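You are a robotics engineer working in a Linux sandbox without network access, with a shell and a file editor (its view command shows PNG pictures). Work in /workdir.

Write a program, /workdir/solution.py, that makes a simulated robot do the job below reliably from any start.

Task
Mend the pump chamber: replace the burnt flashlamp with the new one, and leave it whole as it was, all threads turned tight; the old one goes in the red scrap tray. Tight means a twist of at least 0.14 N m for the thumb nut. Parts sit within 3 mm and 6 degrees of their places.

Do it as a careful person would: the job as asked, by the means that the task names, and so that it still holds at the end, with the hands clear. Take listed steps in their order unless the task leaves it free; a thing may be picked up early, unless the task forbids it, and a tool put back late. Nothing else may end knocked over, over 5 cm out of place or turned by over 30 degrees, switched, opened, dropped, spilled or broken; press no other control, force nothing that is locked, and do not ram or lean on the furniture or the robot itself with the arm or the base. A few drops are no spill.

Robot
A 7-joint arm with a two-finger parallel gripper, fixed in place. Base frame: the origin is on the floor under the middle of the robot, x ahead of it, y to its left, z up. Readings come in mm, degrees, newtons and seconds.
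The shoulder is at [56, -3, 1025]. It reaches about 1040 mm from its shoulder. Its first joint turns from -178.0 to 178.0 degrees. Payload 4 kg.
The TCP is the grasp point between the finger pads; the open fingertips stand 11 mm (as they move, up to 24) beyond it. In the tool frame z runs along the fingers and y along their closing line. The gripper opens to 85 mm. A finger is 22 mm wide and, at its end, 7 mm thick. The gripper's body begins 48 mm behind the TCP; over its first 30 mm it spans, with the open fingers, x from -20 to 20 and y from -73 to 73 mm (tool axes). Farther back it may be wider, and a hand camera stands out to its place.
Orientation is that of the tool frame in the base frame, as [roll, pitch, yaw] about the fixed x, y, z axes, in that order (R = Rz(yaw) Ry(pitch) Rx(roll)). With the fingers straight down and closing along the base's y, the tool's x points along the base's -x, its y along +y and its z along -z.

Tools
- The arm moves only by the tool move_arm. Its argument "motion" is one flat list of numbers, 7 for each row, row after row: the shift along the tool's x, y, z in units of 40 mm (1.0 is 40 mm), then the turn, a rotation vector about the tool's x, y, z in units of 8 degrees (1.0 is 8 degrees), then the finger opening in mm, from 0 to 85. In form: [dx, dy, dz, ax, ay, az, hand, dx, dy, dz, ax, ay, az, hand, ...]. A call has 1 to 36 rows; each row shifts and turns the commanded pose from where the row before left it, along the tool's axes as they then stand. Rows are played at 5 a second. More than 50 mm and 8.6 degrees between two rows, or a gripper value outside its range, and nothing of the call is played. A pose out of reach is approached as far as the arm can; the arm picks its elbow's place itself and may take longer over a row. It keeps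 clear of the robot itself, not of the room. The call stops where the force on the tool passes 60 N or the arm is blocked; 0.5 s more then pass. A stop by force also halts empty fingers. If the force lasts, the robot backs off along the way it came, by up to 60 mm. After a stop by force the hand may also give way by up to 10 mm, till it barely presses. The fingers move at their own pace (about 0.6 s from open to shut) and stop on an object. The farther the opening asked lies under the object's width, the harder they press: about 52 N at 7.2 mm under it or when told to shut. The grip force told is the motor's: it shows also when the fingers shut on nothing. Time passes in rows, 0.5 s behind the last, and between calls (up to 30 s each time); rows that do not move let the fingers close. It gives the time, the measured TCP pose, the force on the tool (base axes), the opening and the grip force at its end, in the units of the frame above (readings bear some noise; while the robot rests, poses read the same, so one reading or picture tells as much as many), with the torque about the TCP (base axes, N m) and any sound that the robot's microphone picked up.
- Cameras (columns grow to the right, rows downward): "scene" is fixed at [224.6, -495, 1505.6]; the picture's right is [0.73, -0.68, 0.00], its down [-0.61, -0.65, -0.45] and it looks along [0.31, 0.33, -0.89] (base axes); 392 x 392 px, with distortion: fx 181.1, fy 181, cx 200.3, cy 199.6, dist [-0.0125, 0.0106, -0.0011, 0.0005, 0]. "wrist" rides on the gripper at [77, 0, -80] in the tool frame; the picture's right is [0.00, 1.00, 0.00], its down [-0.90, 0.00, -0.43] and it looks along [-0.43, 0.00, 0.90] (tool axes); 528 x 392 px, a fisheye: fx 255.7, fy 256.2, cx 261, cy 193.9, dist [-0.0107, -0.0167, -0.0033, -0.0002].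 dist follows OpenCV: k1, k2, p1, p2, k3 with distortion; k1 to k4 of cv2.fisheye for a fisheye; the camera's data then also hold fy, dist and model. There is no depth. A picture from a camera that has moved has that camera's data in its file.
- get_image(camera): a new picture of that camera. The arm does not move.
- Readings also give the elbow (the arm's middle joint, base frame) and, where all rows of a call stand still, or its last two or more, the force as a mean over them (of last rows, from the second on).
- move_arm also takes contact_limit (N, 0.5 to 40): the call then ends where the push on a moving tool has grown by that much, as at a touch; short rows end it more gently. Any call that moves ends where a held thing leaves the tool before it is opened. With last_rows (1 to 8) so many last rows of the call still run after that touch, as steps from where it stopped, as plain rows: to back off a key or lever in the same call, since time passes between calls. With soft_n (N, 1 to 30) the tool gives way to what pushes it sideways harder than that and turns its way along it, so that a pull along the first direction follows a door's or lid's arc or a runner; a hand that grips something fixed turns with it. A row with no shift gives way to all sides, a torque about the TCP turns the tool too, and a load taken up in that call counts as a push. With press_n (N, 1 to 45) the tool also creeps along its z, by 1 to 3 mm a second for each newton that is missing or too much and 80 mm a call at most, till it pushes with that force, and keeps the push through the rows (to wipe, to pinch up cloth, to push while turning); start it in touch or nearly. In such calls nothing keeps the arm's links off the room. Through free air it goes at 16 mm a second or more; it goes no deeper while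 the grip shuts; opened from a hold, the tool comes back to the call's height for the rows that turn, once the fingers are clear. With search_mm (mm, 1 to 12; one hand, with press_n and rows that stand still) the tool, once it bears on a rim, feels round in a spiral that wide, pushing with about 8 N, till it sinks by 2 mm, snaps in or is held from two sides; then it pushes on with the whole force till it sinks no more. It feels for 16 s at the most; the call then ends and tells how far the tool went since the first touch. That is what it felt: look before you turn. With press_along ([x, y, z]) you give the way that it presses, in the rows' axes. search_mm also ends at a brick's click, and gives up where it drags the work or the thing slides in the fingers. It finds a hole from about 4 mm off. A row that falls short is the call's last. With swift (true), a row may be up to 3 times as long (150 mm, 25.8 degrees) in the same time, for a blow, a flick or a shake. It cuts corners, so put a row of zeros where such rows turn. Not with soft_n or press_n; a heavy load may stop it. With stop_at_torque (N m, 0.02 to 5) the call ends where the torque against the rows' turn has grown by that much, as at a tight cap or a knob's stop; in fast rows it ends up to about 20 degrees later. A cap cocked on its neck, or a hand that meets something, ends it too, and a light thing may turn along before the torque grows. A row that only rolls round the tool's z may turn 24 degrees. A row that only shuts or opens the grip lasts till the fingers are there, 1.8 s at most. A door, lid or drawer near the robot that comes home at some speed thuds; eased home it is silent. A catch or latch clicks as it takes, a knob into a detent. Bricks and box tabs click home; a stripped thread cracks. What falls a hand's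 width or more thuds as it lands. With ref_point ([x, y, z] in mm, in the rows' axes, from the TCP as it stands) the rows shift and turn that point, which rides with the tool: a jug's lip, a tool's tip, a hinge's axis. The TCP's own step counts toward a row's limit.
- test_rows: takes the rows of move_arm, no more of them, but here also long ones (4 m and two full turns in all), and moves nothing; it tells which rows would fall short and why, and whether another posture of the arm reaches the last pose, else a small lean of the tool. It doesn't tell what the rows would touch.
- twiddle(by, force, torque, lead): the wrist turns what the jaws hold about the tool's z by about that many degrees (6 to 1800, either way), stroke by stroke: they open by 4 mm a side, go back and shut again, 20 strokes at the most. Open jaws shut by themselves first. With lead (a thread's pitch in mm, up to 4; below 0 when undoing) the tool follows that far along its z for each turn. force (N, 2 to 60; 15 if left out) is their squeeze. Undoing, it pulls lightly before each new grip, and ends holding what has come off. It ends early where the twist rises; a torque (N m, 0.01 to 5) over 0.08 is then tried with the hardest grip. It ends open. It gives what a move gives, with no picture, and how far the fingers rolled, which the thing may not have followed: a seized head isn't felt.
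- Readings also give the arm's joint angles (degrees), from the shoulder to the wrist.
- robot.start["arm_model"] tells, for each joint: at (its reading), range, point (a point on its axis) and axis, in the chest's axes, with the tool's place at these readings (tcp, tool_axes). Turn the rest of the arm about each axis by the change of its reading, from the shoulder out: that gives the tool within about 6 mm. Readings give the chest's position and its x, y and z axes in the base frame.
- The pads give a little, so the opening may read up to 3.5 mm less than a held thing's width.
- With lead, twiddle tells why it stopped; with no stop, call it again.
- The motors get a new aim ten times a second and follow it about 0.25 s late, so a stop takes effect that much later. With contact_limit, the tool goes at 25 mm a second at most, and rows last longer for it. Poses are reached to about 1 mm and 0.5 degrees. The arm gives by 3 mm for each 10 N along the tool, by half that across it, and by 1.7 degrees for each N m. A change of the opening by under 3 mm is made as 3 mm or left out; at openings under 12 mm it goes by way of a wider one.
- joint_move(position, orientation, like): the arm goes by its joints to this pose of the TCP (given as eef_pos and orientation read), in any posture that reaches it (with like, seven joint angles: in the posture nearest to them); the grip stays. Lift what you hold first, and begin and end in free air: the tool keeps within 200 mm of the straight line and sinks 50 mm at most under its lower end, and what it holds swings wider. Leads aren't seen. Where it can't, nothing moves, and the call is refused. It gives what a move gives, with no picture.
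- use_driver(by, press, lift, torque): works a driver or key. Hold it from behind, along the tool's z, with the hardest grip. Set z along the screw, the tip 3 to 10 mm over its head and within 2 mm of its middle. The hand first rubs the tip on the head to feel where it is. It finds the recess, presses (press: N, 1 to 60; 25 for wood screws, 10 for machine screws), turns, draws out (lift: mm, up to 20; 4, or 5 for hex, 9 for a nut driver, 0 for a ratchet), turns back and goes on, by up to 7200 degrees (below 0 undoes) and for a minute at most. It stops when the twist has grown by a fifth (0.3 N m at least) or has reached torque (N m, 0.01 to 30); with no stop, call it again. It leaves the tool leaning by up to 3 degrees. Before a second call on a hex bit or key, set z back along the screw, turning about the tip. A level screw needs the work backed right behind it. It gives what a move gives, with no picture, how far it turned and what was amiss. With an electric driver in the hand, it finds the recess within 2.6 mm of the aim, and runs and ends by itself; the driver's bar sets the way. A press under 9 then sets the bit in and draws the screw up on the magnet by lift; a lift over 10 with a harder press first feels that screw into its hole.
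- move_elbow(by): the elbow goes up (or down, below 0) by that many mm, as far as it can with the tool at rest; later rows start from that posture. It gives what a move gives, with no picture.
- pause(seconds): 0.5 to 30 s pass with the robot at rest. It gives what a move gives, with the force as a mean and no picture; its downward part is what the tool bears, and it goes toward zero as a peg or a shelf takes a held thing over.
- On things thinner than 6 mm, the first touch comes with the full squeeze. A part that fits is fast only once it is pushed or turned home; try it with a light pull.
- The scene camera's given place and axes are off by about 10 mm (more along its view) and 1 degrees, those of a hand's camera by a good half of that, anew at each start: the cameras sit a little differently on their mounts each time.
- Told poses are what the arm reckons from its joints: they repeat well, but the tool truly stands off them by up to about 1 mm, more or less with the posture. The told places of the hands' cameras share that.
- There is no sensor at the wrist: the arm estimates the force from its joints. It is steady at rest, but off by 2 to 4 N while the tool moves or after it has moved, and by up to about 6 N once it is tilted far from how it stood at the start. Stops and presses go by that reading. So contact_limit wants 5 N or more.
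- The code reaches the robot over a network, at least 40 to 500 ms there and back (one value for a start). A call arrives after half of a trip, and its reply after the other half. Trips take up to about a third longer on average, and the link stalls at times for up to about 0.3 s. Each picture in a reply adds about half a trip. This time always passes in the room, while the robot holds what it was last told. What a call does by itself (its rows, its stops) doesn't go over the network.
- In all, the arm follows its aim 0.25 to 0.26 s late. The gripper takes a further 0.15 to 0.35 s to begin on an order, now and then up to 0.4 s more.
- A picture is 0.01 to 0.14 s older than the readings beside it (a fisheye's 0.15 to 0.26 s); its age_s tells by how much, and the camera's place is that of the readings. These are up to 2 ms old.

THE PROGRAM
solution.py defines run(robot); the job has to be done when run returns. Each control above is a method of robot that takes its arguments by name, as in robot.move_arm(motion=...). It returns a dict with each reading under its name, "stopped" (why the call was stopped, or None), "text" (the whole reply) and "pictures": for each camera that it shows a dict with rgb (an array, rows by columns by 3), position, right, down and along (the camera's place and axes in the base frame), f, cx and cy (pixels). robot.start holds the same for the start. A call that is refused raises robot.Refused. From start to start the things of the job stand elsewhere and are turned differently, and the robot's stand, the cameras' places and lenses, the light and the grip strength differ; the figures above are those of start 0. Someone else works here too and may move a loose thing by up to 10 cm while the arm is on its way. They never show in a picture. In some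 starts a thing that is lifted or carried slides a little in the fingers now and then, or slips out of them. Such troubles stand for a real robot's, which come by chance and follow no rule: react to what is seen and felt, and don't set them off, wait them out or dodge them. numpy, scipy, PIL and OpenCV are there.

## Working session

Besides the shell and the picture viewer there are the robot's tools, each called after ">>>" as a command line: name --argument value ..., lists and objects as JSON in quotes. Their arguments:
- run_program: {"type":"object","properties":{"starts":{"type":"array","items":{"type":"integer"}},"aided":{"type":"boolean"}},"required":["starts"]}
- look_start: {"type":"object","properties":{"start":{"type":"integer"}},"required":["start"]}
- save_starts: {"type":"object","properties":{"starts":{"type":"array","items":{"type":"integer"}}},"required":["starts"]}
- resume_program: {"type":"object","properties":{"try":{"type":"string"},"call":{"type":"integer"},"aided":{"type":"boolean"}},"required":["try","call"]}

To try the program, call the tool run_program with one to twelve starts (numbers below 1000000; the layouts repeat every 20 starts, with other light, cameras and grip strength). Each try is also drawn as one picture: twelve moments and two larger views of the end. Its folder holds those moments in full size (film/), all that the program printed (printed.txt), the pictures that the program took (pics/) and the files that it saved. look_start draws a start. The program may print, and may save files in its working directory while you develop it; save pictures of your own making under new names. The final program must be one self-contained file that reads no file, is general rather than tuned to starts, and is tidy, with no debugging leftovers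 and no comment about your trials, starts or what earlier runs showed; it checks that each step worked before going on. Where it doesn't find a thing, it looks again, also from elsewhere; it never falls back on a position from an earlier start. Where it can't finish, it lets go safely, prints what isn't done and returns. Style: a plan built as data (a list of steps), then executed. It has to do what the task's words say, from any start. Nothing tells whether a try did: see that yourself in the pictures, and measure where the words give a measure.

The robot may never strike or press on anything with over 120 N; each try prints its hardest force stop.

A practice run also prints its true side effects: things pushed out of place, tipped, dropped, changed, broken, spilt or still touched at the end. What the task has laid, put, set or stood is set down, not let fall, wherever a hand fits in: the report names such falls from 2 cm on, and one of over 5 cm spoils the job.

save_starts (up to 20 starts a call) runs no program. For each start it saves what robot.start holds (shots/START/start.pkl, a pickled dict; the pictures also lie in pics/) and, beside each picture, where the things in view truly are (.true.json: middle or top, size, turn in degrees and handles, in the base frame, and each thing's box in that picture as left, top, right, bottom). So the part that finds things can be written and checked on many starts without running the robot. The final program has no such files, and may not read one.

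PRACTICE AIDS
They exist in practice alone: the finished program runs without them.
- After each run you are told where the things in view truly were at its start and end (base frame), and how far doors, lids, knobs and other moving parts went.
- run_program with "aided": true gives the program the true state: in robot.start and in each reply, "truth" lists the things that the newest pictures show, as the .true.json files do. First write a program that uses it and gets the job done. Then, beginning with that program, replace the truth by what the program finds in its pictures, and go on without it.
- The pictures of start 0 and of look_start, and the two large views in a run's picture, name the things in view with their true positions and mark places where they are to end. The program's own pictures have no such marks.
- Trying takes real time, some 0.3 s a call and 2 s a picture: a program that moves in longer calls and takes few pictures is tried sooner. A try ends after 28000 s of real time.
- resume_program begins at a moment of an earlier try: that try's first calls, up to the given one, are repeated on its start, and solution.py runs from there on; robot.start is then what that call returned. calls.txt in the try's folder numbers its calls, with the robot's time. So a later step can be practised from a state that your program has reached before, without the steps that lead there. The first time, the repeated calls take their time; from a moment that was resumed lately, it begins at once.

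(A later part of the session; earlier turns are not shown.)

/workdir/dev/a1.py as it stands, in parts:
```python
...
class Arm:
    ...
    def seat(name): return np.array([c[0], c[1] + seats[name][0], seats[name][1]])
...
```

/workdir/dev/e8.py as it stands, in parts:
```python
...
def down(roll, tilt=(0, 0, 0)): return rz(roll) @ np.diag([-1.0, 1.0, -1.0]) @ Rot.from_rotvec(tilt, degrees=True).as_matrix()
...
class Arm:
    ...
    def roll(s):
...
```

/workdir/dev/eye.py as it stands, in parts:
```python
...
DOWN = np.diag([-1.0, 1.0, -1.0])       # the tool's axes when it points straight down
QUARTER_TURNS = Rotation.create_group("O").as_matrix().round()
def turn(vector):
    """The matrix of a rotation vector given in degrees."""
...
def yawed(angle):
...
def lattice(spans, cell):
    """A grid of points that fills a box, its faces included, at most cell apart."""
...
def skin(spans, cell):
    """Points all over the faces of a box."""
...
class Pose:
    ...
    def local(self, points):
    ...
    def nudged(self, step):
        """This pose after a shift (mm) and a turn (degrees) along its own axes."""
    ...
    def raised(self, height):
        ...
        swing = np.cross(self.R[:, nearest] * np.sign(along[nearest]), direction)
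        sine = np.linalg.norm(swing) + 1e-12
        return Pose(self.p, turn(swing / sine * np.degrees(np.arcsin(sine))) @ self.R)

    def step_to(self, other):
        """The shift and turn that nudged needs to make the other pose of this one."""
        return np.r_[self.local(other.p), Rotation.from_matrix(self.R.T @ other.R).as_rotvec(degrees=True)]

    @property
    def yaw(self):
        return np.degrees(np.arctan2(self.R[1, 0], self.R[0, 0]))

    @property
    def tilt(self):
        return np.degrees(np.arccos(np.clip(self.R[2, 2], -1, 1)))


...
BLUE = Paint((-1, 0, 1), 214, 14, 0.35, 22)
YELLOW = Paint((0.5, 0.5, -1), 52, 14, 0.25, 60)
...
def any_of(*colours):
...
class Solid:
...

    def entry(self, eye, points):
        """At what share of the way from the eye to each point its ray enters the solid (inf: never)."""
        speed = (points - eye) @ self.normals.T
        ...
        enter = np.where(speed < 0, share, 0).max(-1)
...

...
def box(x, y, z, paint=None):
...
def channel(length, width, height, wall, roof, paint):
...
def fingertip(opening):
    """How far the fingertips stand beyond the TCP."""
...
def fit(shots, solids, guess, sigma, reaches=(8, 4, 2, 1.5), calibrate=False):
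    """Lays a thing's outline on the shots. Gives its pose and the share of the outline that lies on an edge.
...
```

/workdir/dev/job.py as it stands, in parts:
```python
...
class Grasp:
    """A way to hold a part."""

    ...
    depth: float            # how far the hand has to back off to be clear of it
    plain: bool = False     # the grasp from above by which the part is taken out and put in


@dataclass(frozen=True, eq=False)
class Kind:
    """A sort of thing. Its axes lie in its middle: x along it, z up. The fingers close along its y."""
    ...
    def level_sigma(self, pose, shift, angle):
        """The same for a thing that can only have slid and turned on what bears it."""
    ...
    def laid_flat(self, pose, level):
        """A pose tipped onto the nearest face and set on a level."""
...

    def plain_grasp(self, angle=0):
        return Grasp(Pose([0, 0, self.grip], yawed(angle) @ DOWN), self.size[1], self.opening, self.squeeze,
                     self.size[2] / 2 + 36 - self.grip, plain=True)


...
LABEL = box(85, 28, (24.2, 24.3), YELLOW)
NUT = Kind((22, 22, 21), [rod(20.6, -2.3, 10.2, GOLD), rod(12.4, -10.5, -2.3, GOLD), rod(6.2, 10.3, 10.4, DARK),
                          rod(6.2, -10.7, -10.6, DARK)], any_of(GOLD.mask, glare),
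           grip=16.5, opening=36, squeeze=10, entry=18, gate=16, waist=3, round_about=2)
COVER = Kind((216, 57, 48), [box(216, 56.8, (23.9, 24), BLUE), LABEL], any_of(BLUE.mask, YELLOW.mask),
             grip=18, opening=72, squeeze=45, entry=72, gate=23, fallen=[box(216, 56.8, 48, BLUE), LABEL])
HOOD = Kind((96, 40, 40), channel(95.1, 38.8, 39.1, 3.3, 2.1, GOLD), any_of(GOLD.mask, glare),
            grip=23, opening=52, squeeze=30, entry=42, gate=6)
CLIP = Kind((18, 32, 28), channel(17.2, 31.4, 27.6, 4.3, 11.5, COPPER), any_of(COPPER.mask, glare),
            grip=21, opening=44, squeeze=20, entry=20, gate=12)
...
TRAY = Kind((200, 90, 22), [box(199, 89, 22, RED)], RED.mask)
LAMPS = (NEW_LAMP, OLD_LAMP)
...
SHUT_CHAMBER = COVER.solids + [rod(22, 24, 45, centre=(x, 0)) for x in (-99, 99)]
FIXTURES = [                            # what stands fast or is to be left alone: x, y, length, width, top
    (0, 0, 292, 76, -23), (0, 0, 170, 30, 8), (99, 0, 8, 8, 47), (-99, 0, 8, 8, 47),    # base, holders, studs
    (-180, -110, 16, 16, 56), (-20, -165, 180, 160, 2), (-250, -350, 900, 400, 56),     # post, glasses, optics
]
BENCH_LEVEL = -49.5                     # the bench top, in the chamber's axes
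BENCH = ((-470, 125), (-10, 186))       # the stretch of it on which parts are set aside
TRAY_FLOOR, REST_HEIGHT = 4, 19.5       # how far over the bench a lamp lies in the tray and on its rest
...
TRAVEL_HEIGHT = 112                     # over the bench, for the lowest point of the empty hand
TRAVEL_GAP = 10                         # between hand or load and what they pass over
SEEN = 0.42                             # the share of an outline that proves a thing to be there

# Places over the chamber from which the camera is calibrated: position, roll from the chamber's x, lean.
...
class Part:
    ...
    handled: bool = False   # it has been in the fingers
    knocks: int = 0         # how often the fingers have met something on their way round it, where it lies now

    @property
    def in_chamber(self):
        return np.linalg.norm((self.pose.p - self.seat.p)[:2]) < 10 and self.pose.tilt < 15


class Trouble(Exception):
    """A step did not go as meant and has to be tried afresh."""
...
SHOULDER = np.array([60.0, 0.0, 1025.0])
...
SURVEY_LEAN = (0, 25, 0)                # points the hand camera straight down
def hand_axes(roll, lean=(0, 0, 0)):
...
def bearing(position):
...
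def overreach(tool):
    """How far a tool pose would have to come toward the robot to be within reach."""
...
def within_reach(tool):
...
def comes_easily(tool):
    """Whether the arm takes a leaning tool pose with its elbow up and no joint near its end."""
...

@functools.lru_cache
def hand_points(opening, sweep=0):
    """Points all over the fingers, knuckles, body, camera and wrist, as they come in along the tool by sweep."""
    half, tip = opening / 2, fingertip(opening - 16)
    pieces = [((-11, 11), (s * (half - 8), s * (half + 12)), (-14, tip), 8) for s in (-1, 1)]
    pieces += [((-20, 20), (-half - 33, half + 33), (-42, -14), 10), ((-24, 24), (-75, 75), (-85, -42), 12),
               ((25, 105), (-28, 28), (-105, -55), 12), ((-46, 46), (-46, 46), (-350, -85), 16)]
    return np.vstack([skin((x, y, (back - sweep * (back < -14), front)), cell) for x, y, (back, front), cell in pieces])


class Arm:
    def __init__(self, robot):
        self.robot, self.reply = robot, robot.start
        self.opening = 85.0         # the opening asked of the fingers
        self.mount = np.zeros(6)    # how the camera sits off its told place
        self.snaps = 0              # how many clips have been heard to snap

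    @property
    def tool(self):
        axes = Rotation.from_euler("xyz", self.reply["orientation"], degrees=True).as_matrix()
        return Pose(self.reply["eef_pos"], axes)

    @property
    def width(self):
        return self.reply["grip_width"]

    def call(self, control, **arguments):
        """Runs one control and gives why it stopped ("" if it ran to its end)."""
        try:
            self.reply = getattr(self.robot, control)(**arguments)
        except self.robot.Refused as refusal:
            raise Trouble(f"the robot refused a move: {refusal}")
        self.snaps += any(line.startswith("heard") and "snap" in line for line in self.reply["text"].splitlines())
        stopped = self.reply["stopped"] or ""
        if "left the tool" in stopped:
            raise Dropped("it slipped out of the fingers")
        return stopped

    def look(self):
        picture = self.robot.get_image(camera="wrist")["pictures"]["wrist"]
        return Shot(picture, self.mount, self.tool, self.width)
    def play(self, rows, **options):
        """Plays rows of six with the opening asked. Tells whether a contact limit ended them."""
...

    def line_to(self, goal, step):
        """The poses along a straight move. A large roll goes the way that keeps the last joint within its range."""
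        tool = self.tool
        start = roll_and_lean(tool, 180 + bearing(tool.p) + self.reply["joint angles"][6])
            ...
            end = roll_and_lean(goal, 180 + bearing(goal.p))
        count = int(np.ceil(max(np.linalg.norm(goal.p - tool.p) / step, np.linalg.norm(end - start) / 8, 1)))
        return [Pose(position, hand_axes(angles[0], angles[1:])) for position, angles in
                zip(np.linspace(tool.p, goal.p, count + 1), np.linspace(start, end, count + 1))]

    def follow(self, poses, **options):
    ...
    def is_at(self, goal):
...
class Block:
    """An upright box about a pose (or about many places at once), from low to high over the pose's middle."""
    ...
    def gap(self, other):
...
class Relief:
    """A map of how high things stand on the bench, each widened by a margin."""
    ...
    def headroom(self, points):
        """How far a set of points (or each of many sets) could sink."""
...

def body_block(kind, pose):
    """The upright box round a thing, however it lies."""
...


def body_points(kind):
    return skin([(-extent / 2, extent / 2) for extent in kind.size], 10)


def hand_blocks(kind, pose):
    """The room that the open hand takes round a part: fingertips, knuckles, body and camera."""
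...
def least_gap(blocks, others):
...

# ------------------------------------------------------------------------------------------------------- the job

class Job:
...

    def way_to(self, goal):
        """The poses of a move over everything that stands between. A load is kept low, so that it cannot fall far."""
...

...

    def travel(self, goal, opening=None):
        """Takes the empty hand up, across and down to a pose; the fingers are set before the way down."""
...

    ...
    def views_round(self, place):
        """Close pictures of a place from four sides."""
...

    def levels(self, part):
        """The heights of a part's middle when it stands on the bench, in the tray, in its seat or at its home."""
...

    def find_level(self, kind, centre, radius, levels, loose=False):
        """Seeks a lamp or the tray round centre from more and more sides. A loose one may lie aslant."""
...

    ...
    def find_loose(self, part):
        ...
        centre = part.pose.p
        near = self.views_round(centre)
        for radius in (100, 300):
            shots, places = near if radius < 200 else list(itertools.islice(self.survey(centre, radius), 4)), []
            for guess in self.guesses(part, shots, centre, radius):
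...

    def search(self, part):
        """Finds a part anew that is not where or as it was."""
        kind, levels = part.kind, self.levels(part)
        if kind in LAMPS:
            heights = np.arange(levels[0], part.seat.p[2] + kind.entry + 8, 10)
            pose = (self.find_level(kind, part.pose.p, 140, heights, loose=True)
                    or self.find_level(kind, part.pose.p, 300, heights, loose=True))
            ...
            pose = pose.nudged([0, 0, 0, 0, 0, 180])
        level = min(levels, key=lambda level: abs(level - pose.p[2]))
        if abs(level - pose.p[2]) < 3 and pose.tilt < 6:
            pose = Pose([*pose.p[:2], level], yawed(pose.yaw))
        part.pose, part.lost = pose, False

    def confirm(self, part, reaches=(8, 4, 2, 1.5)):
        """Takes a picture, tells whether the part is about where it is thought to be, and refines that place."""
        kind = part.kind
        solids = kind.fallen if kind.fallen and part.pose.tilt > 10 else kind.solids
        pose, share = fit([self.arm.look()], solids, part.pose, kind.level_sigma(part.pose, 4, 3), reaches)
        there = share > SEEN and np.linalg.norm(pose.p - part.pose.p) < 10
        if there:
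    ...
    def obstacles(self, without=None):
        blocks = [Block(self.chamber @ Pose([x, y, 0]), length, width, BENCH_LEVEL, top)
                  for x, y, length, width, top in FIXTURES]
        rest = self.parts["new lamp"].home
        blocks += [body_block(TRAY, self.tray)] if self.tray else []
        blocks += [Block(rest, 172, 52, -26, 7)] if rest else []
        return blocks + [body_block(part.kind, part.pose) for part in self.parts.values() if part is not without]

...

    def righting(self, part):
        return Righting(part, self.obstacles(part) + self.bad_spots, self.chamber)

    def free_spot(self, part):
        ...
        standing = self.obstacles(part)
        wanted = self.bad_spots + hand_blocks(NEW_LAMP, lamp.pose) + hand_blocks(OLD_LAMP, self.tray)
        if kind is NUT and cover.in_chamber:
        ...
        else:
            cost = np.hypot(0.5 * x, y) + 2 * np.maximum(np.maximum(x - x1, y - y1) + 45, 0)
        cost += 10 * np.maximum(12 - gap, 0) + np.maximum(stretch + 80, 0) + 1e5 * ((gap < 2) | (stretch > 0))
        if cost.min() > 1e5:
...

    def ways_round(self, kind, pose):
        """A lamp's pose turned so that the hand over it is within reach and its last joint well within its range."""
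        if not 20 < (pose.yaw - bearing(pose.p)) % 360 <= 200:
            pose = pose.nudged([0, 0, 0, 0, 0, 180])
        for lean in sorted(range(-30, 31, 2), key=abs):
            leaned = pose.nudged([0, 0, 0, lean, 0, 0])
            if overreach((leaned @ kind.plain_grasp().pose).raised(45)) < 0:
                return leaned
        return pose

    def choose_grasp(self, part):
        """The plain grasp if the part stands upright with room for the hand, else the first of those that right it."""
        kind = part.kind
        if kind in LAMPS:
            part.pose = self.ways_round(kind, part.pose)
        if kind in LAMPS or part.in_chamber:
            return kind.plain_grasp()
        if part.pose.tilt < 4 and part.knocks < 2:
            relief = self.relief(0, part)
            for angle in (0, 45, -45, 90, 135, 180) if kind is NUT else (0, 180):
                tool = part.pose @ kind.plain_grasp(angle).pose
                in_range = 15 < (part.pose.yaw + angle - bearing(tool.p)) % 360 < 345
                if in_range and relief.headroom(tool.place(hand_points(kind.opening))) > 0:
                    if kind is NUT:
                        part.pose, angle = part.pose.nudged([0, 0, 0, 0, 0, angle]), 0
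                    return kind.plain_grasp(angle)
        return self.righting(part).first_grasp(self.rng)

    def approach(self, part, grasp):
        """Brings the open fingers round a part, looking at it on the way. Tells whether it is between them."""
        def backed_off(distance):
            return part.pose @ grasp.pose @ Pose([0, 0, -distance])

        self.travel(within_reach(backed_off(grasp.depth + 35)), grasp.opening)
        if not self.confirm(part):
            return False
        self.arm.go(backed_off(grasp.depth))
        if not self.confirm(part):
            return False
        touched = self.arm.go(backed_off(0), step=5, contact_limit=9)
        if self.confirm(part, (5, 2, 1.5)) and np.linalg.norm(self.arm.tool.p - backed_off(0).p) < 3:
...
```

View /workdir/m.png

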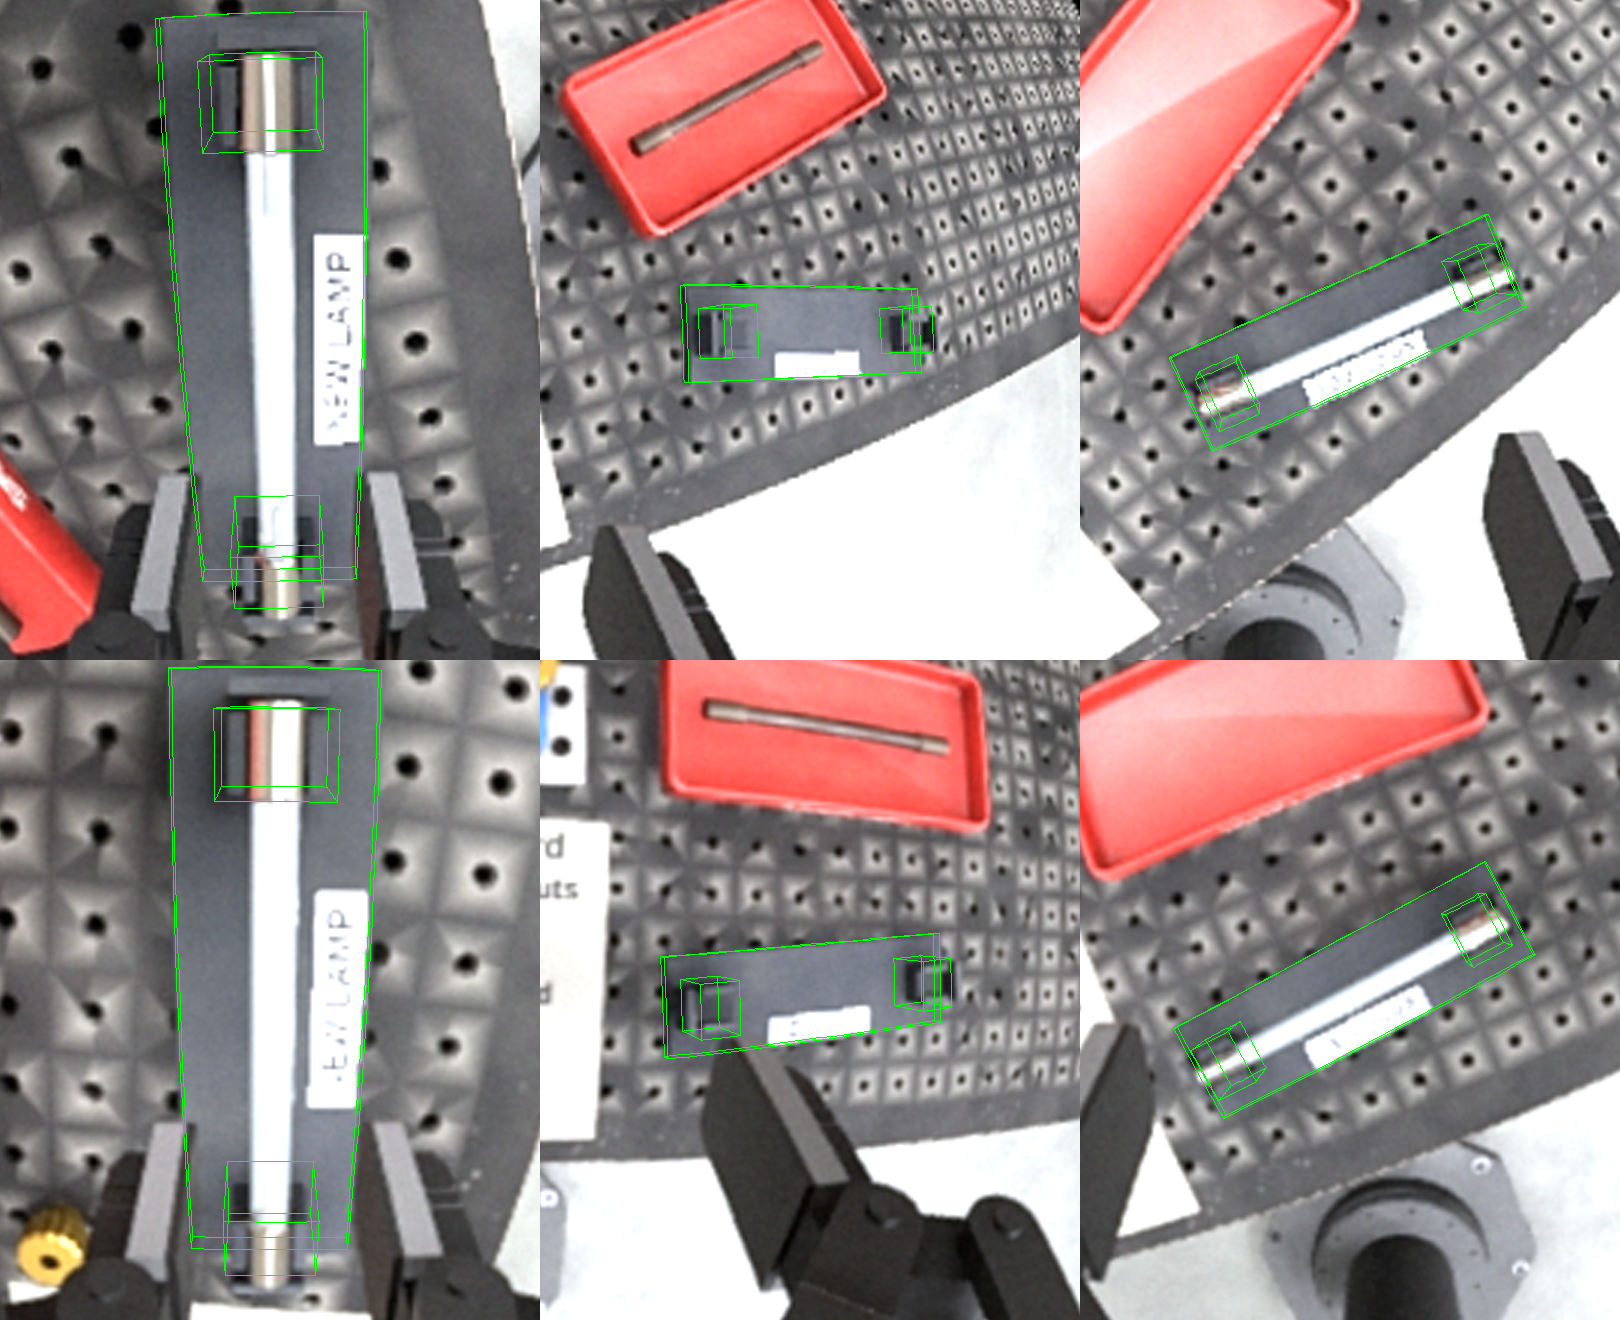

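```bash
cd /workdir/dev && cp job.py job_v2.py && cp eye.py eye_v2.py && python - <<'EOF'
s=open('eye.py').read()
def rep(a,b,n=1):
    global s
    assert s.count(a)==n,(s.count(a),a)
    s=s.replace(a,b)
rep('''    def entry(self, eye, points):''','''    def holds(self, points):
        return (points @ self.normals.T <= self.offsets).all(-1)

    def entry(self, eye, points):''')
open('eye.py','w').write(s)

s=open('job.py').read()
rep('''    plain: bool = False     # the grasp from above by which the part is taken out and put in
''','''    plain: bool = False     # the grasp from above by which the part is taken out and put in
    risk: float = 0         # how much less sure it is than a deep, square grasp with wide fingers
''')
rep('''    def plain_grasp(self, angle=0):
        return Grasp(Pose([0, 0, self.grip], yawed(angle) @ DOWN), self.size[1], self.opening, self.squeeze,
                     self.size[2] / 2 + 36 - self.grip, plain=True)
''','''    def plain_grasp(self, angle=0, along=0):
        return Grasp(Pose([along, 0, self.grip], yawed(angle) @ DOWN), self.size[1], self.opening, self.squeeze,
                     self.size[2] / 2 + 36 - self.grip, plain=True, risk=abs(along) / 40)
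''')
rep('''COVER = Kind((216, 57, 48), [box(216, 56.8, (23.9, 24), BLUE), LABEL], any_of(BLUE.mask, YELLOW.mask),
             grip=18, opening=72, squeeze=45, entry=72, gate=23, fallen=[box(216, 56.8, 48, BLUE), LABEL])
''','''COVER = Kind((216, 57, 48), [box(216, 56.8, (23.9, 24), BLUE), LABEL], any_of(BLUE.mask, YELLOW.mask),
             grip=18, opening=72, squeeze=45, entry=72, gate=23,
             fallen=[LABEL] + channel(216, 56.8, 48, 3, 3, BLUE) + [box((x - 1.5, x + 1.5), 56.8, 48, BLUE)
                                                                   for x in (-106.5, 106.5)])
''')
rep('''FIXTURES = [                            # what stands fast or is to be left alone: x, y, length, width, top
    (0, 0, 292, 76, -23), (0, 0, 170, 30, 8), (99, 0, 8, 8, 47), (-99, 0, 8, 8, 47),    # base, holders, studs
    (-180, -110, 16, 16, 56), (-20, -165, 180, 160, 2), (-250, -350, 900, 400, 56),     # post, glasses, optics
]
''','''
# What stands in the way, as x, y, length, width and top: in the axes of the chamber, of the tray and of the new lamp.
FIXTURES = [
    (0, 0, 227, 68, -24), (0, 0, 278, 50, -39), (0, -44, 76, 20, -32), (0, 0, 110, 24, -9),     # base, feet, pipes, bed
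    (68.5, 0, 28, 24, 5), (-68.5, 0, 28, 24, 5), (99, 0, 7, 7, 47), (-99, 0, 7, 7, 47),         # holders, studs
    (-180, -110, 16, 16, 56), (-20, -165, 180, 160, 2), (-250, -350, 900, 400, 56),             # post, glasses, optics
]
TRAY_WALLS = [(0, 0, 200, 90, -7), (97, 0, 6, 90, 11), (-97, 0, 6, 90, 11), (0, 42, 200, 6, 11), (0, -42, 200, 6, 11)]
LAMP_REST = [(0, 0, 172, 52, -19), (70, 0, 28, 26, 4), (-70, 0, 28, 26, 4)]
''')
rep('''TRAVEL_GAP = 10                         # between hand or load and what they pass over
''','''TRAVEL_GAP = 10                         # between hand or load and what they pass over
LANES = (60, 85, 110)                   # how far in front of the chamber a load may be taken past it
''')
rep('''    knocks: int = 0         # how often the fingers have met something on their way round it, where it lies now

    @property
    def in_chamber(self):
        return np.linalg.norm((self.pose.p - self.seat.p)[:2]) < 10 and self.pose.tilt < 15
''','''    misses: tuple = ()      # the tool poses in which the fingers have failed to take it where it lies now

    @property
    def in_chamber(self):
        return np.linalg.norm((self.pose.p - self.seat.p)[:2]) < 10 and self.pose.tilt < 15

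    def doubt(self, grasp, pose):
        """How much a grasp of the part in a pose is like those that have failed."""
        steps = [miss.step_to(pose @ grasp.pose) / [8, 8, 8, 15, 15, 15] for miss in self.misses]
        return sum(6 * np.exp(-step @ step) for step in steps)
''')
rep('''(s * (half - 8), s * (half + 12)), (-14, tip), 8) for s in (-1, 1)]''','''(s * (half - 8), s * (half + 9)), (-14, tip), 6) for s in (-1, 1)]''')
rep('''    def call(self, control, **arguments):''','''    @property
    def twisted(self):
        """Whether many turns of the hand have wound the shoulder round toward the end of its range."""
        first, _, third = self.reply["joint angles"][:3]
        return abs(first) > 100 or abs(third) > 115

    def call(self, control, **arguments):''')
rep('''    def line_to(self, goal, step):
        """The poses along a straight move. A large roll goes the way that keeps the last joint within its range."""
''','''    def swing_to(self, position):
        """Goes by the joints, with the shoulder unwound, to where the camera looks straight down beside a position."""
        heading = float(bearing(np.array(position)))
        axes = Rotation.from_matrix(hand_axes(180 + heading, SURVEY_LEAN)).as_euler("xyz", degrees=True)
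        self.call("joint_move", position=position, orientation=axes.tolist(), like=[heading, 0, 0, 70, 0, 80, 0])

    def line_to(self, goal, step, via=()):
        """The poses along straight moves. A large roll goes the way that keeps the last joint within its range."""
''')
rep('''        count = int(np.ceil(max(np.linalg.norm(goal.p - tool.p) / step, np.linalg.norm(end - start) / 8, 1)))
        return [Pose(position, hand_axes(angles[0], angles[1:])) for position, angles in
                zip(np.linspace(tool.p, goal.p, count + 1), np.linspace(start, end, count + 1))]
''','''        corners = np.array([tool.p, *via, goal.p])
        run = np.r_[0, np.linalg.norm(np.diff(corners, axis=0), axis=1).cumsum()]
        count = 1 + int(np.ceil(max(run[-1] / step, np.linalg.norm(end - start) / 8, 1)))
        positions = np.column_stack([np.interp(np.linspace(0, run[-1], count), run, values) for values in corners.T])
        return [Pose(position, hand_axes(angles[0], angles[1:]))
                for position, angles in zip(positions, np.linspace(start, end, count))]
''')
rep('''def body_block(kind, pose):''','''class Room:
    """Tells how hemmed in the hand is among blocks that stand on a floor."""

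    BLOCKED = 4     # beyond this the hand would touch something

    def __init__(self, blocks, centre, floor):
        self.floor = floor
        self.tight, self.near, self.wide = [Relief(blocks, margin, centre, floor) for margin in (1.5, 5, 14)]

    def crowding(self, tool, opening):
        """A cost for coming in along the tool to a pose (or to each of many places) with the fingers so wide."""
        hand = hand_points(opening, sweep=80) @ tool.R.T
        hand = tool.p[..., None, :] + hand[hand[:, 2] < max(self.floor + TRAVEL_HEIGHT - tool.p[..., 2].min(), 0)]
        return (3 * np.maximum(0.5 - self.tight.headroom(hand), 0) + 0.08 * np.clip(2 - self.near.headroom(hand), 0, 20)
                + 0.03 * np.clip(4 - self.wide.headroom(hand), 0, 30))


def body_block(kind, pose):''')
rep('''def body_points(kind):
    return skin([(-extent / 2, extent / 2) for extent in kind.size], 10)
''','''@functools.lru_cache
def body_points(kind, cell=10):
    return skin([(-extent / 2, extent / 2) for extent in kind.size], cell)
''')
a=s.index('@functools.lru_cache\ndef all_grasps'); b=s.index('# ------------------------------------------------------------------------------------------------------- the job')
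s=s[:a]+'''@functools.lru_cache
def walled_points(kind, axis):
    """A point for each 2 square mm of a part's middle plane that has a wall to be gripped on either side."""
    half, across = np.array(kind.size) / 2, np.eye(3)[axis]
    points = lattice([(-extent, extent) for extent in (half - 1) * (1 - across)], 1.4).reshape(-1, 3)
    walled = [np.any([solid.holds(points + side * (half - 2) * across) for solid in kind.fallen or kind.solids], 0)
              for side in (1, -1)]
    return points[np.all(walled, 0)]


def grasp_near(kind, pose, play):
    """The grasp near a tool pose with so much play round the part; None if it would not hold it, or would hit it."""
    axis = np.abs(pose.R[:, 1]).argmax()
    width = kind.size[axis]
    x, _, z = pose.local(walled_points(kind, axis)).T
    area = 2 * np.sum((np.abs(x) < 10) & (z > -13) & (z < fingertip(width) - 2))
    if area < 30:
        return None
    x, y, z = pose.local(body_points(kind, 3)).T
    between = y[(np.abs(x) < 14) & (z < fingertip(width) + 3)]
    pose, opening = pose @ Pose([0, (between.min() + between.max()) / 2, 0]), round(np.ptp(between) + play)
    hand = hand_points(opening)
    if opening > 85 or (np.abs(pose.place(hand[hand[:, 2] <= -14])) < np.array(kind.size) / 2).all(1).any():
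        return None
    askew = np.degrees(np.arccos(min(abs(pose.R[axis, 1]), 1)))
    return Grasp(pose, width, opening, width - 12, depth=46, risk=40 / area + askew / 20 + (16 - play) / 10)


@functools.lru_cache
def square_grasps(kind):
    """The ways to hold a part squarely across two of its faces, with the fingertips at its middle."""
    size, grasps = np.array(kind.size), []
    holds = (0, size[0] / 2 - 20, 20 - size[0] / 2) if size[0] > 60 else (0,)
    for axis, side, angle, hold in itertools.product(np.flatnonzero(size < 60), (1, -1), range(0, 360, 15), holds):
        across = side * np.eye(3)[axis]
        toward = turn(angle * across) @ np.roll(across, 1)
        middle = np.array([hold, 0, kind.waist]) * (across == 0)
        axes = np.column_stack([np.cross(across, toward), across, toward])
        grasps.append(grasp_near(kind, Pose(middle - fingertip(size[axis]) * toward, axes), 16))
    return [grasp for grasp in grasps if grasp]


def varied_grasps(kind, grasp, rng):
    """Grasps like a given one, but to the side of it, less deep, askew or with less play."""
    aside, back = (30, 16) if kind.size[0] > 60 else (13, 9)
    steps = rng.uniform([-aside, 0, -back, 0, 0, -30], [aside, 0, 4, 0, 0, 30], (150, 6)) * (rng.random((150, 6)) < 0.7)
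    grasps = [grasp_near(kind, grasp.pose.nudged(step), rng.choice([7, 11, 16])) for step in steps]
    return [grasp for grasp in grasps if grasp]


class Righting:
    """The cheapest series of grasps and places on the bench by which a part comes to stand upright and free."""

    def __init__(self, part, room, blocks, chamber):
        kind, grasps = part.kind, square_grasps(part.kind)
        self.part, self.room, self.ways = part, room, []    # each way to lie, with all the spots that are free for it
        spots = chamber.place(lattice([np.add(span, (25, -25)) for span in BENCH] + [(0, 0)], 35).reshape(-1, 3))
        for yaw, quarter in itertools.product((0, 30, 60), QUARTER_TURNS):
            lying = kind.laid_flat(Pose(chamber.p, yawed(chamber.yaw + yaw) @ quarter), room.floor)
            way = Pose(np.c_[spots[:, :2], np.full(len(spots), lying.p[2])], lying.R)
            body = chamber.local(way.p[:, None] + body_points(kind) @ way.R.T)[..., :2]
            on_bench = (np.abs(body - np.mean(BENCH, 1)) < np.ptp(BENCH, axis=1) / 2 + 5).all((1, 2))
            free = on_bench & (least_gap([body_block(kind, way)], blocks) > 14)
            self.ways += [Pose(way.p[free], way.R)] * int(free.any())
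        self.places = [Pose(position, way.R) for way in self.ways for position in way.p]
        efforts = np.array([self.efforts(grasp) for grasp in grasps])
        from_above = [grasp.pose.R[2, 2] < -0.99 and abs(grasp.pose.R[1, 1]) > 0.99 and abs(grasp.pose.p[0]) < 1
                      for grasp in grasps]
        self.to_go = np.where([place.tilt < 1 for place in self.places], efforts[from_above].min(0), np.inf)
        for _ in range(4):
            self.after_grasp = (efforts + self.to_go).min(1)
            self.to_go = np.minimum(self.to_go, (efforts + self.after_grasp[:, None]).min(0))

    def effort(self, grasp, pose):
        """How hard a grasp is to take or give up with the part in a pose (or in each of many places)."""
        tool = Pose(pose.p + pose.R @ grasp.pose.p, pose.R @ grasp.pose.R)
        camera_rise, slant, downward = tool.R[2] * [1, 1, -1]
        lever = np.linalg.norm((pose.R @ grasp.pose.place([0, 0, fingertip(grasp.width)]))[:2])
        if downward < -0.01 or camera_rise < -0.6 or abs(slant) > 0.72 or lever > 32:
            return np.full(tool.p.shape[:-1], np.inf)
        effort = 2 - downward + 2 * abs(slant) + lever / 60 + grasp.risk + self.room.crowding(tool, grasp.opening)
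        return np.where(comes_easily(tool), effort, np.inf)

    def efforts(self, grasp):
        return np.concatenate([self.effort(grasp, way) for way in self.ways])

    def first_grasp(self, rng):
        """The grasp to begin with: a square one, or one that is varied to fit the room there is."""
        part, options = self.part, []
        for square, after in zip(square_grasps(part.kind), self.after_grasp):
            if np.isfinite(self.effort(square, part.pose) + after):
                options += [(self.effort(grasp, part.pose) + part.doubt(grasp, part.pose) + after, grasp)
                            for grasp in [square] + varied_grasps(part.kind, square, rng)]
        if not options:
            raise Trouble(f"the {part.name} lies where the hand cannot take it")
        return min(options, key=lambda option: option[0])[1]

    def place_for(self, grasp):
        """Where and how to set down the part that is held by a grasp."""
        cost = self.efforts(grasp) + self.to_go
        cost += [np.linalg.norm(place.p - self.part.pose.p) / 500 for place in self.places]
        if np.isinf(cost.min()):
            raise Trouble(f"there is no room to turn the {self.part.name} over")
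        return self.places[cost.argmin()]


'''+s[b:]
a=s.index('    def way_to(self, goal):'); b=s.index('    def travel(self, goal, opening=None):')
s=s[:a]+'''    def raised_clear(self, way, points, relief):
        """The poses of a move, raised so that some points that ride with the tool pass over a relief."""
        straight = np.array([pose.p[2] for pose in way])
        needed = straight - [relief.headroom(pose.place(points)) for pose in way] + TRAVEL_GAP
        kept = [0, -1] if self.held else slice(None)
        needed[kept] = np.maximum(needed, straight)[kept]
        rows_apart = np.abs(np.subtract.outer(range(len(way)), range(len(way))))
        heights = (needed - 25 * np.maximum(rows_apart - 1, 0)).max(1)
        return [within_reach(pose.raised(rise)) for pose, rise in zip(way, heights - straight)]

    def way_to(self, goal):
        """The poses of a move over all that stands between. A load goes the lowest way, so that it cannot fall far."""
        if not self.held:
            return self.raised_clear(self.arm.line_to(goal, 35), np.vstack([hand_points(85), hand_points(20)]),
                                     self.relief(15, None, TRAVEL_HEIGHT - TRAVEL_GAP))
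        load, relief = self.in_hand.place(body_points(self.held.kind)), self.relief(15, self.held, self.held.kind.carry)
        ends = self.chamber.local([self.arm.tool.p, goal.p])
        detours = [()] + [self.chamber.place(ends * [1, 0, 1] + [0, lane, 0]) for lane in LANES]
        ways = [self.raised_clear(self.arm.line_to(goal, 15, via), np.vstack([hand_points(self.grasp.opening), load]),
                                  relief) for via in detours]
        return min(ways, key=lambda way: sum(1600 + (pose.place(load)[:, 2].min() - self.bench) ** 2 for pose in way))

    def cross_to(self, goal):
        """Brings the tool over a pose, as low as the way there allows."""
        for tries in range(3):
            if self.arm.twisted and (tries or not self.held):
                high = Pose([*self.arm.tool.p[:2], self.bench + 300], self.arm.tool.R)
                self.arm.follow(self.arm.line_to(high, 25))
                self.arm.swing_to((SHOULDER + yawed(bearing(high.p)) @ [480, 0, high.p[2] - SHOULDER[2]]).tolist())
            way = self.way_to(goal)
            if not self.arm.is_at(way[0]):
                self.arm.follow(self.arm.line_to(way[0], 15 if self.held else 35))
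            if self.arm.is_at(way[0]):
                self.arm.follow([self.arm.tool] + way[1:])
                if self.arm.is_at(way[-1]):
                    return
        raise Trouble("a place is out of reach")

'''+s[b:]
a=s.index('    def levels(self, part):'); b=s.index('    def find_level(self')
s=s[:a]+'''    def settled(self, part, pose):
        """A seen pose, made exact if the part lies about flat on the bench, in the tray, in its seat or at its home."""
        level = self.bench + TRAY_FLOOR * self.over_tray(pose.p)
        for place in (part.seat, part.home):
            if place and np.linalg.norm(place.p - pose.p) < 12:
                level = place.p[2] - part.kind.size[2] / 2
        flat = part.kind.laid_flat(pose, level)
        step = pose.step_to(flat)
        return flat if np.linalg.norm(step[:3]) < 3.5 and np.linalg.norm(step[3:]) < 6 else pose

    def over_tray(self, points):
        return (np.abs(self.tray.local(points)[..., :2]) < np.array(TRAY.size[:2]) / 2).all()

    def take_stock(self, shots, part):
        """Follows the parts near a fallen one that it may have pushed."""
        for other in self.parts.values():
            near = np.linalg.norm(other.pose.p - part.pose.p) < 100 + other.kind.size[0] / 2
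            if near and other is not part and other.kind not in LAMPS and not other.in_chamber:
                sigma = other.kind.level_sigma(other.pose, 6, 8)
                pose, share = fit(shots, other.kind.solids, other.pose, sigma, (12, 8, 4, 2, 1.5))
                other.pose = self.settled(other, pose) if share > SEEN else other.pose

'''+s[b:]
rep('''        near = self.views_round(centre)
''','''        near = self.views_round(centre)
        self.take_stock(near, part)
''')
rep('''        kind, levels = part.kind, self.levels(part)
        if kind in LAMPS:
            heights = np.arange(levels[0], part.seat.p[2] + kind.entry + 8, 10)
''','''        kind = part.kind
        if kind in LAMPS:
            heights = np.arange(self.bench + kind.size[2] / 2, part.seat.p[2] + kind.entry + 8, 10)
''')
rep('''        level = min(levels, key=lambda level: abs(level - pose.p[2]))
        if abs(level - pose.p[2]) < 3 and pose.tilt < 6:
            pose = Pose([*pose.p[:2], level], yawed(pose.yaw))
        part.pose, part.lost = pose, False
''','''        part.pose, part.lost = self.settled(part, pose), False
''')
rep('''        blocks = [Block(self.chamber @ Pose([x, y, 0]), length, width, BENCH_LEVEL, top)
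                  for x, y, length, width, top in FIXTURES]
        rest = self.parts["new lamp"].home
        blocks += [body_block(TRAY, self.tray)] if self.tray else []
        blocks += [Block(rest, 172, 52, -26, 7)] if rest else []
        return''','''        groups = (self.chamber, FIXTURES), (self.tray, TRAY_WALLS), (self.parts["new lamp"].home, LAMP_REST)
        blocks = [Block(pose @ Pose([x, y, 0]), length, width, BENCH_LEVEL, top)
                  for pose, group in groups if pose for x, y, length, width, top in group]
        return''')
rep('''    def righting(self, part):
        return Righting(part, self.obstacles(part) + self.bad_spots, self.chamber)
''','''    def room(self, part):
        return Room(self.obstacles(part), self.chamber.p, self.bench)

    def off_limits(self):
        """Where nothing is to be set down."""
        return self.bad_spots + [body_block(TRAY, self.tray), Block(self.parts["new lamp"].home, 172, 52, -30)]

    def righting(self, part):
        return Righting(part, self.room(part), self.obstacles(part) + self.off_limits(), self.chamber)
''')
rep('''        wanted = self.bad_spots + hand_blocks(''','''        wanted = self.off_limits() + hand_blocks(''')
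rep('''            cost = np.hypot(0.5 * x, y) + 2 * np.maximum(np.maximum(x - x1, y - y1) + 45, 0)
''','''            along = -170 if kind is NUT else self.chamber.local(part.seat.p)[0]
            cost = np.hypot(0.8 * (x - along), y) + 2 * np.maximum(np.maximum(x - x1, y - y1) + 45, 0)
''')
a=s.index('    def ways_round(self'); b=s.index('    def approach(self')
s=s[:a]+'''    def ways_round(self, kind, pose):
        """A lamp's pose turned, the least first, so that the hand over it is within reach and the range of its roll."""
        if not 20 < (pose.yaw - bearing(pose.p)) % 360 <= 200:
            pose = pose.nudged([0, 0, 0, 0, 0, 180])
        leaned = [pose.nudged([0, 0, 0, lean, 0, 0]) for lean in sorted(range(-30, 31, 2), key=abs)]
        return [way for way in leaned if overreach((way @ kind.plain_grasp().pose).raised(45)) < 0] or [pose]

    def choose_grasp(self, part):
        """The plain grasp if the part stands upright with room for the hand, else the first of those that right it."""
        kind, room = part.kind, self.room(part)

        def cost(pose, grasp):
            return room.crowding(pose @ grasp.pose, grasp.opening) + grasp.risk + part.doubt(grasp, pose)

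        if kind in LAMPS:
            ways = self.ways_round(kind, part.pose)
            grasps = [replace(kind.plain_grasp(along=along), opening=opening)
                      for along in (0, 18, -18, 36, -36) for opening in (kind.opening, 19)]
            part.pose, grasp = (ways[0], grasps[0]) if part.in_chamber else min(
                itertools.product(ways, grasps), key=lambda option: cost(*option) + option[0].tilt / 15)
            return grasp
        if part.in_chamber:
            return kind.plain_grasp()
        for angle in (0, 45, -45, 90, 135, 180) if kind is NUT else (0, 180):
            in_range = 15 < (part.pose.yaw + angle - bearing(part.pose.p)) % 360 < 345
            if part.pose.tilt < 4 and in_range and cost(part.pose, kind.plain_grasp(angle)) < Room.BLOCKED:
                if kind is NUT:
                    part.pose, angle = part.pose.nudged([0, 0, 0, 0, 0, angle]), 0
                return kind.plain_grasp(angle)
        return self.righting(part).first_grasp(self.rng)

    def in_the_way(self, part, grasp):
        """The nearest other loose part, if the hand has no room for a grasp or has missed again and again."""
        blocked = self.room(part).crowding(part.pose @ grasp.pose, grasp.opening) > Room.BLOCKED
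        if part.in_chamber or not (blocked or len(part.misses) > 2):
            return None
        gaps = {other: Block(other.pose, 0, 0, -50).gap(Block(part.pose, 0, 0, -50)) for other in self.parts.values()}
        return gaps

'''+s[b:]
open('job.py','w').write(s)
EOF
grep -n "def in_the_way" -A 12 job.py | head -20
```

```text
835:    def in_the_way(self, part, grasp):
836-        """The nearest other loose part, if the hand has no room for a grasp or has missed again and again."""
837-        blocked = self.room(part).crowding(part.pose @ grasp.pose, grasp.opening) > Room.BLOCKED
838-        if part.in_chamber or not (blocked or len(part.misses) > 2):
839-            return None
840-        gaps = {other: Block(other.pose, 0, 0, -50).gap(Block(part.pose, 0, 0, -50)) for other in self.parts.values()}
841-        return gaps
842-
843-    def approach(self, part, grasp):
844-        """Brings the open fingers round a part, looking at it on the way. Tells whether it is between them."""
845-        def backed_off(distance):
846-            return part.pose @ grasp.pose @ Pose([0, 0, -distance])
847-
```

```bash
cd /workdir && ls dev && wc -l dev/head.py dev/eye.py dev/job.py && cat dev/head.py && cat dev/build.sh
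```

```text
a1.py
base.py
build.sh
cal.pkl
cases.py
data.py
drop.py
e1.py
e2.py
e3.py
e4.py
e5.py
e6.py
e7.py
e8.py
eye.py
eye_v1.py
eye_v2.py
head.py
job.py
job_v1.py
job_v2.py
lay.py
mont.py
probe.py
sm.sh
sol.py
t1.py
t2.py
t3.py
t4.py
t5.py
t6.py
t7.py
t8.py
u1.py
u2.py
u3.py
u4.py
u5.py
u6.py
v1.py
v2.py
vis.py
w1.py
w2.py
   12 dev/head.py
  415 dev/eye.py
 1152 dev/job.py
 1579 total
"""Replaces the flashlamp of a pump chamber.

The hand camera is first calibrated on the chamber itself. Each thing is then found by laying its outline on the
pictures, the chamber is taken apart and put together again in the order of PLAN, and each step is checked by sight,
touch or sound, and tried afresh if it went wrong. Lengths are in mm, angles in degrees, forces in N.
"""
import functools
import itertools
import re
from dataclasses import dataclass
from typing import Callable

#!/bin/bash
# build.sh [dev]
cd /workdir/dev
cat head.py eye.py job.py > ../solution.py
cp ../solution.py sol.py
[ "$1" = dev ] && cat probe.py >> ../solution.py
python -m py_compile ../solution.py && wc -l ../solution.py; rm -rf ../__pycache__
```

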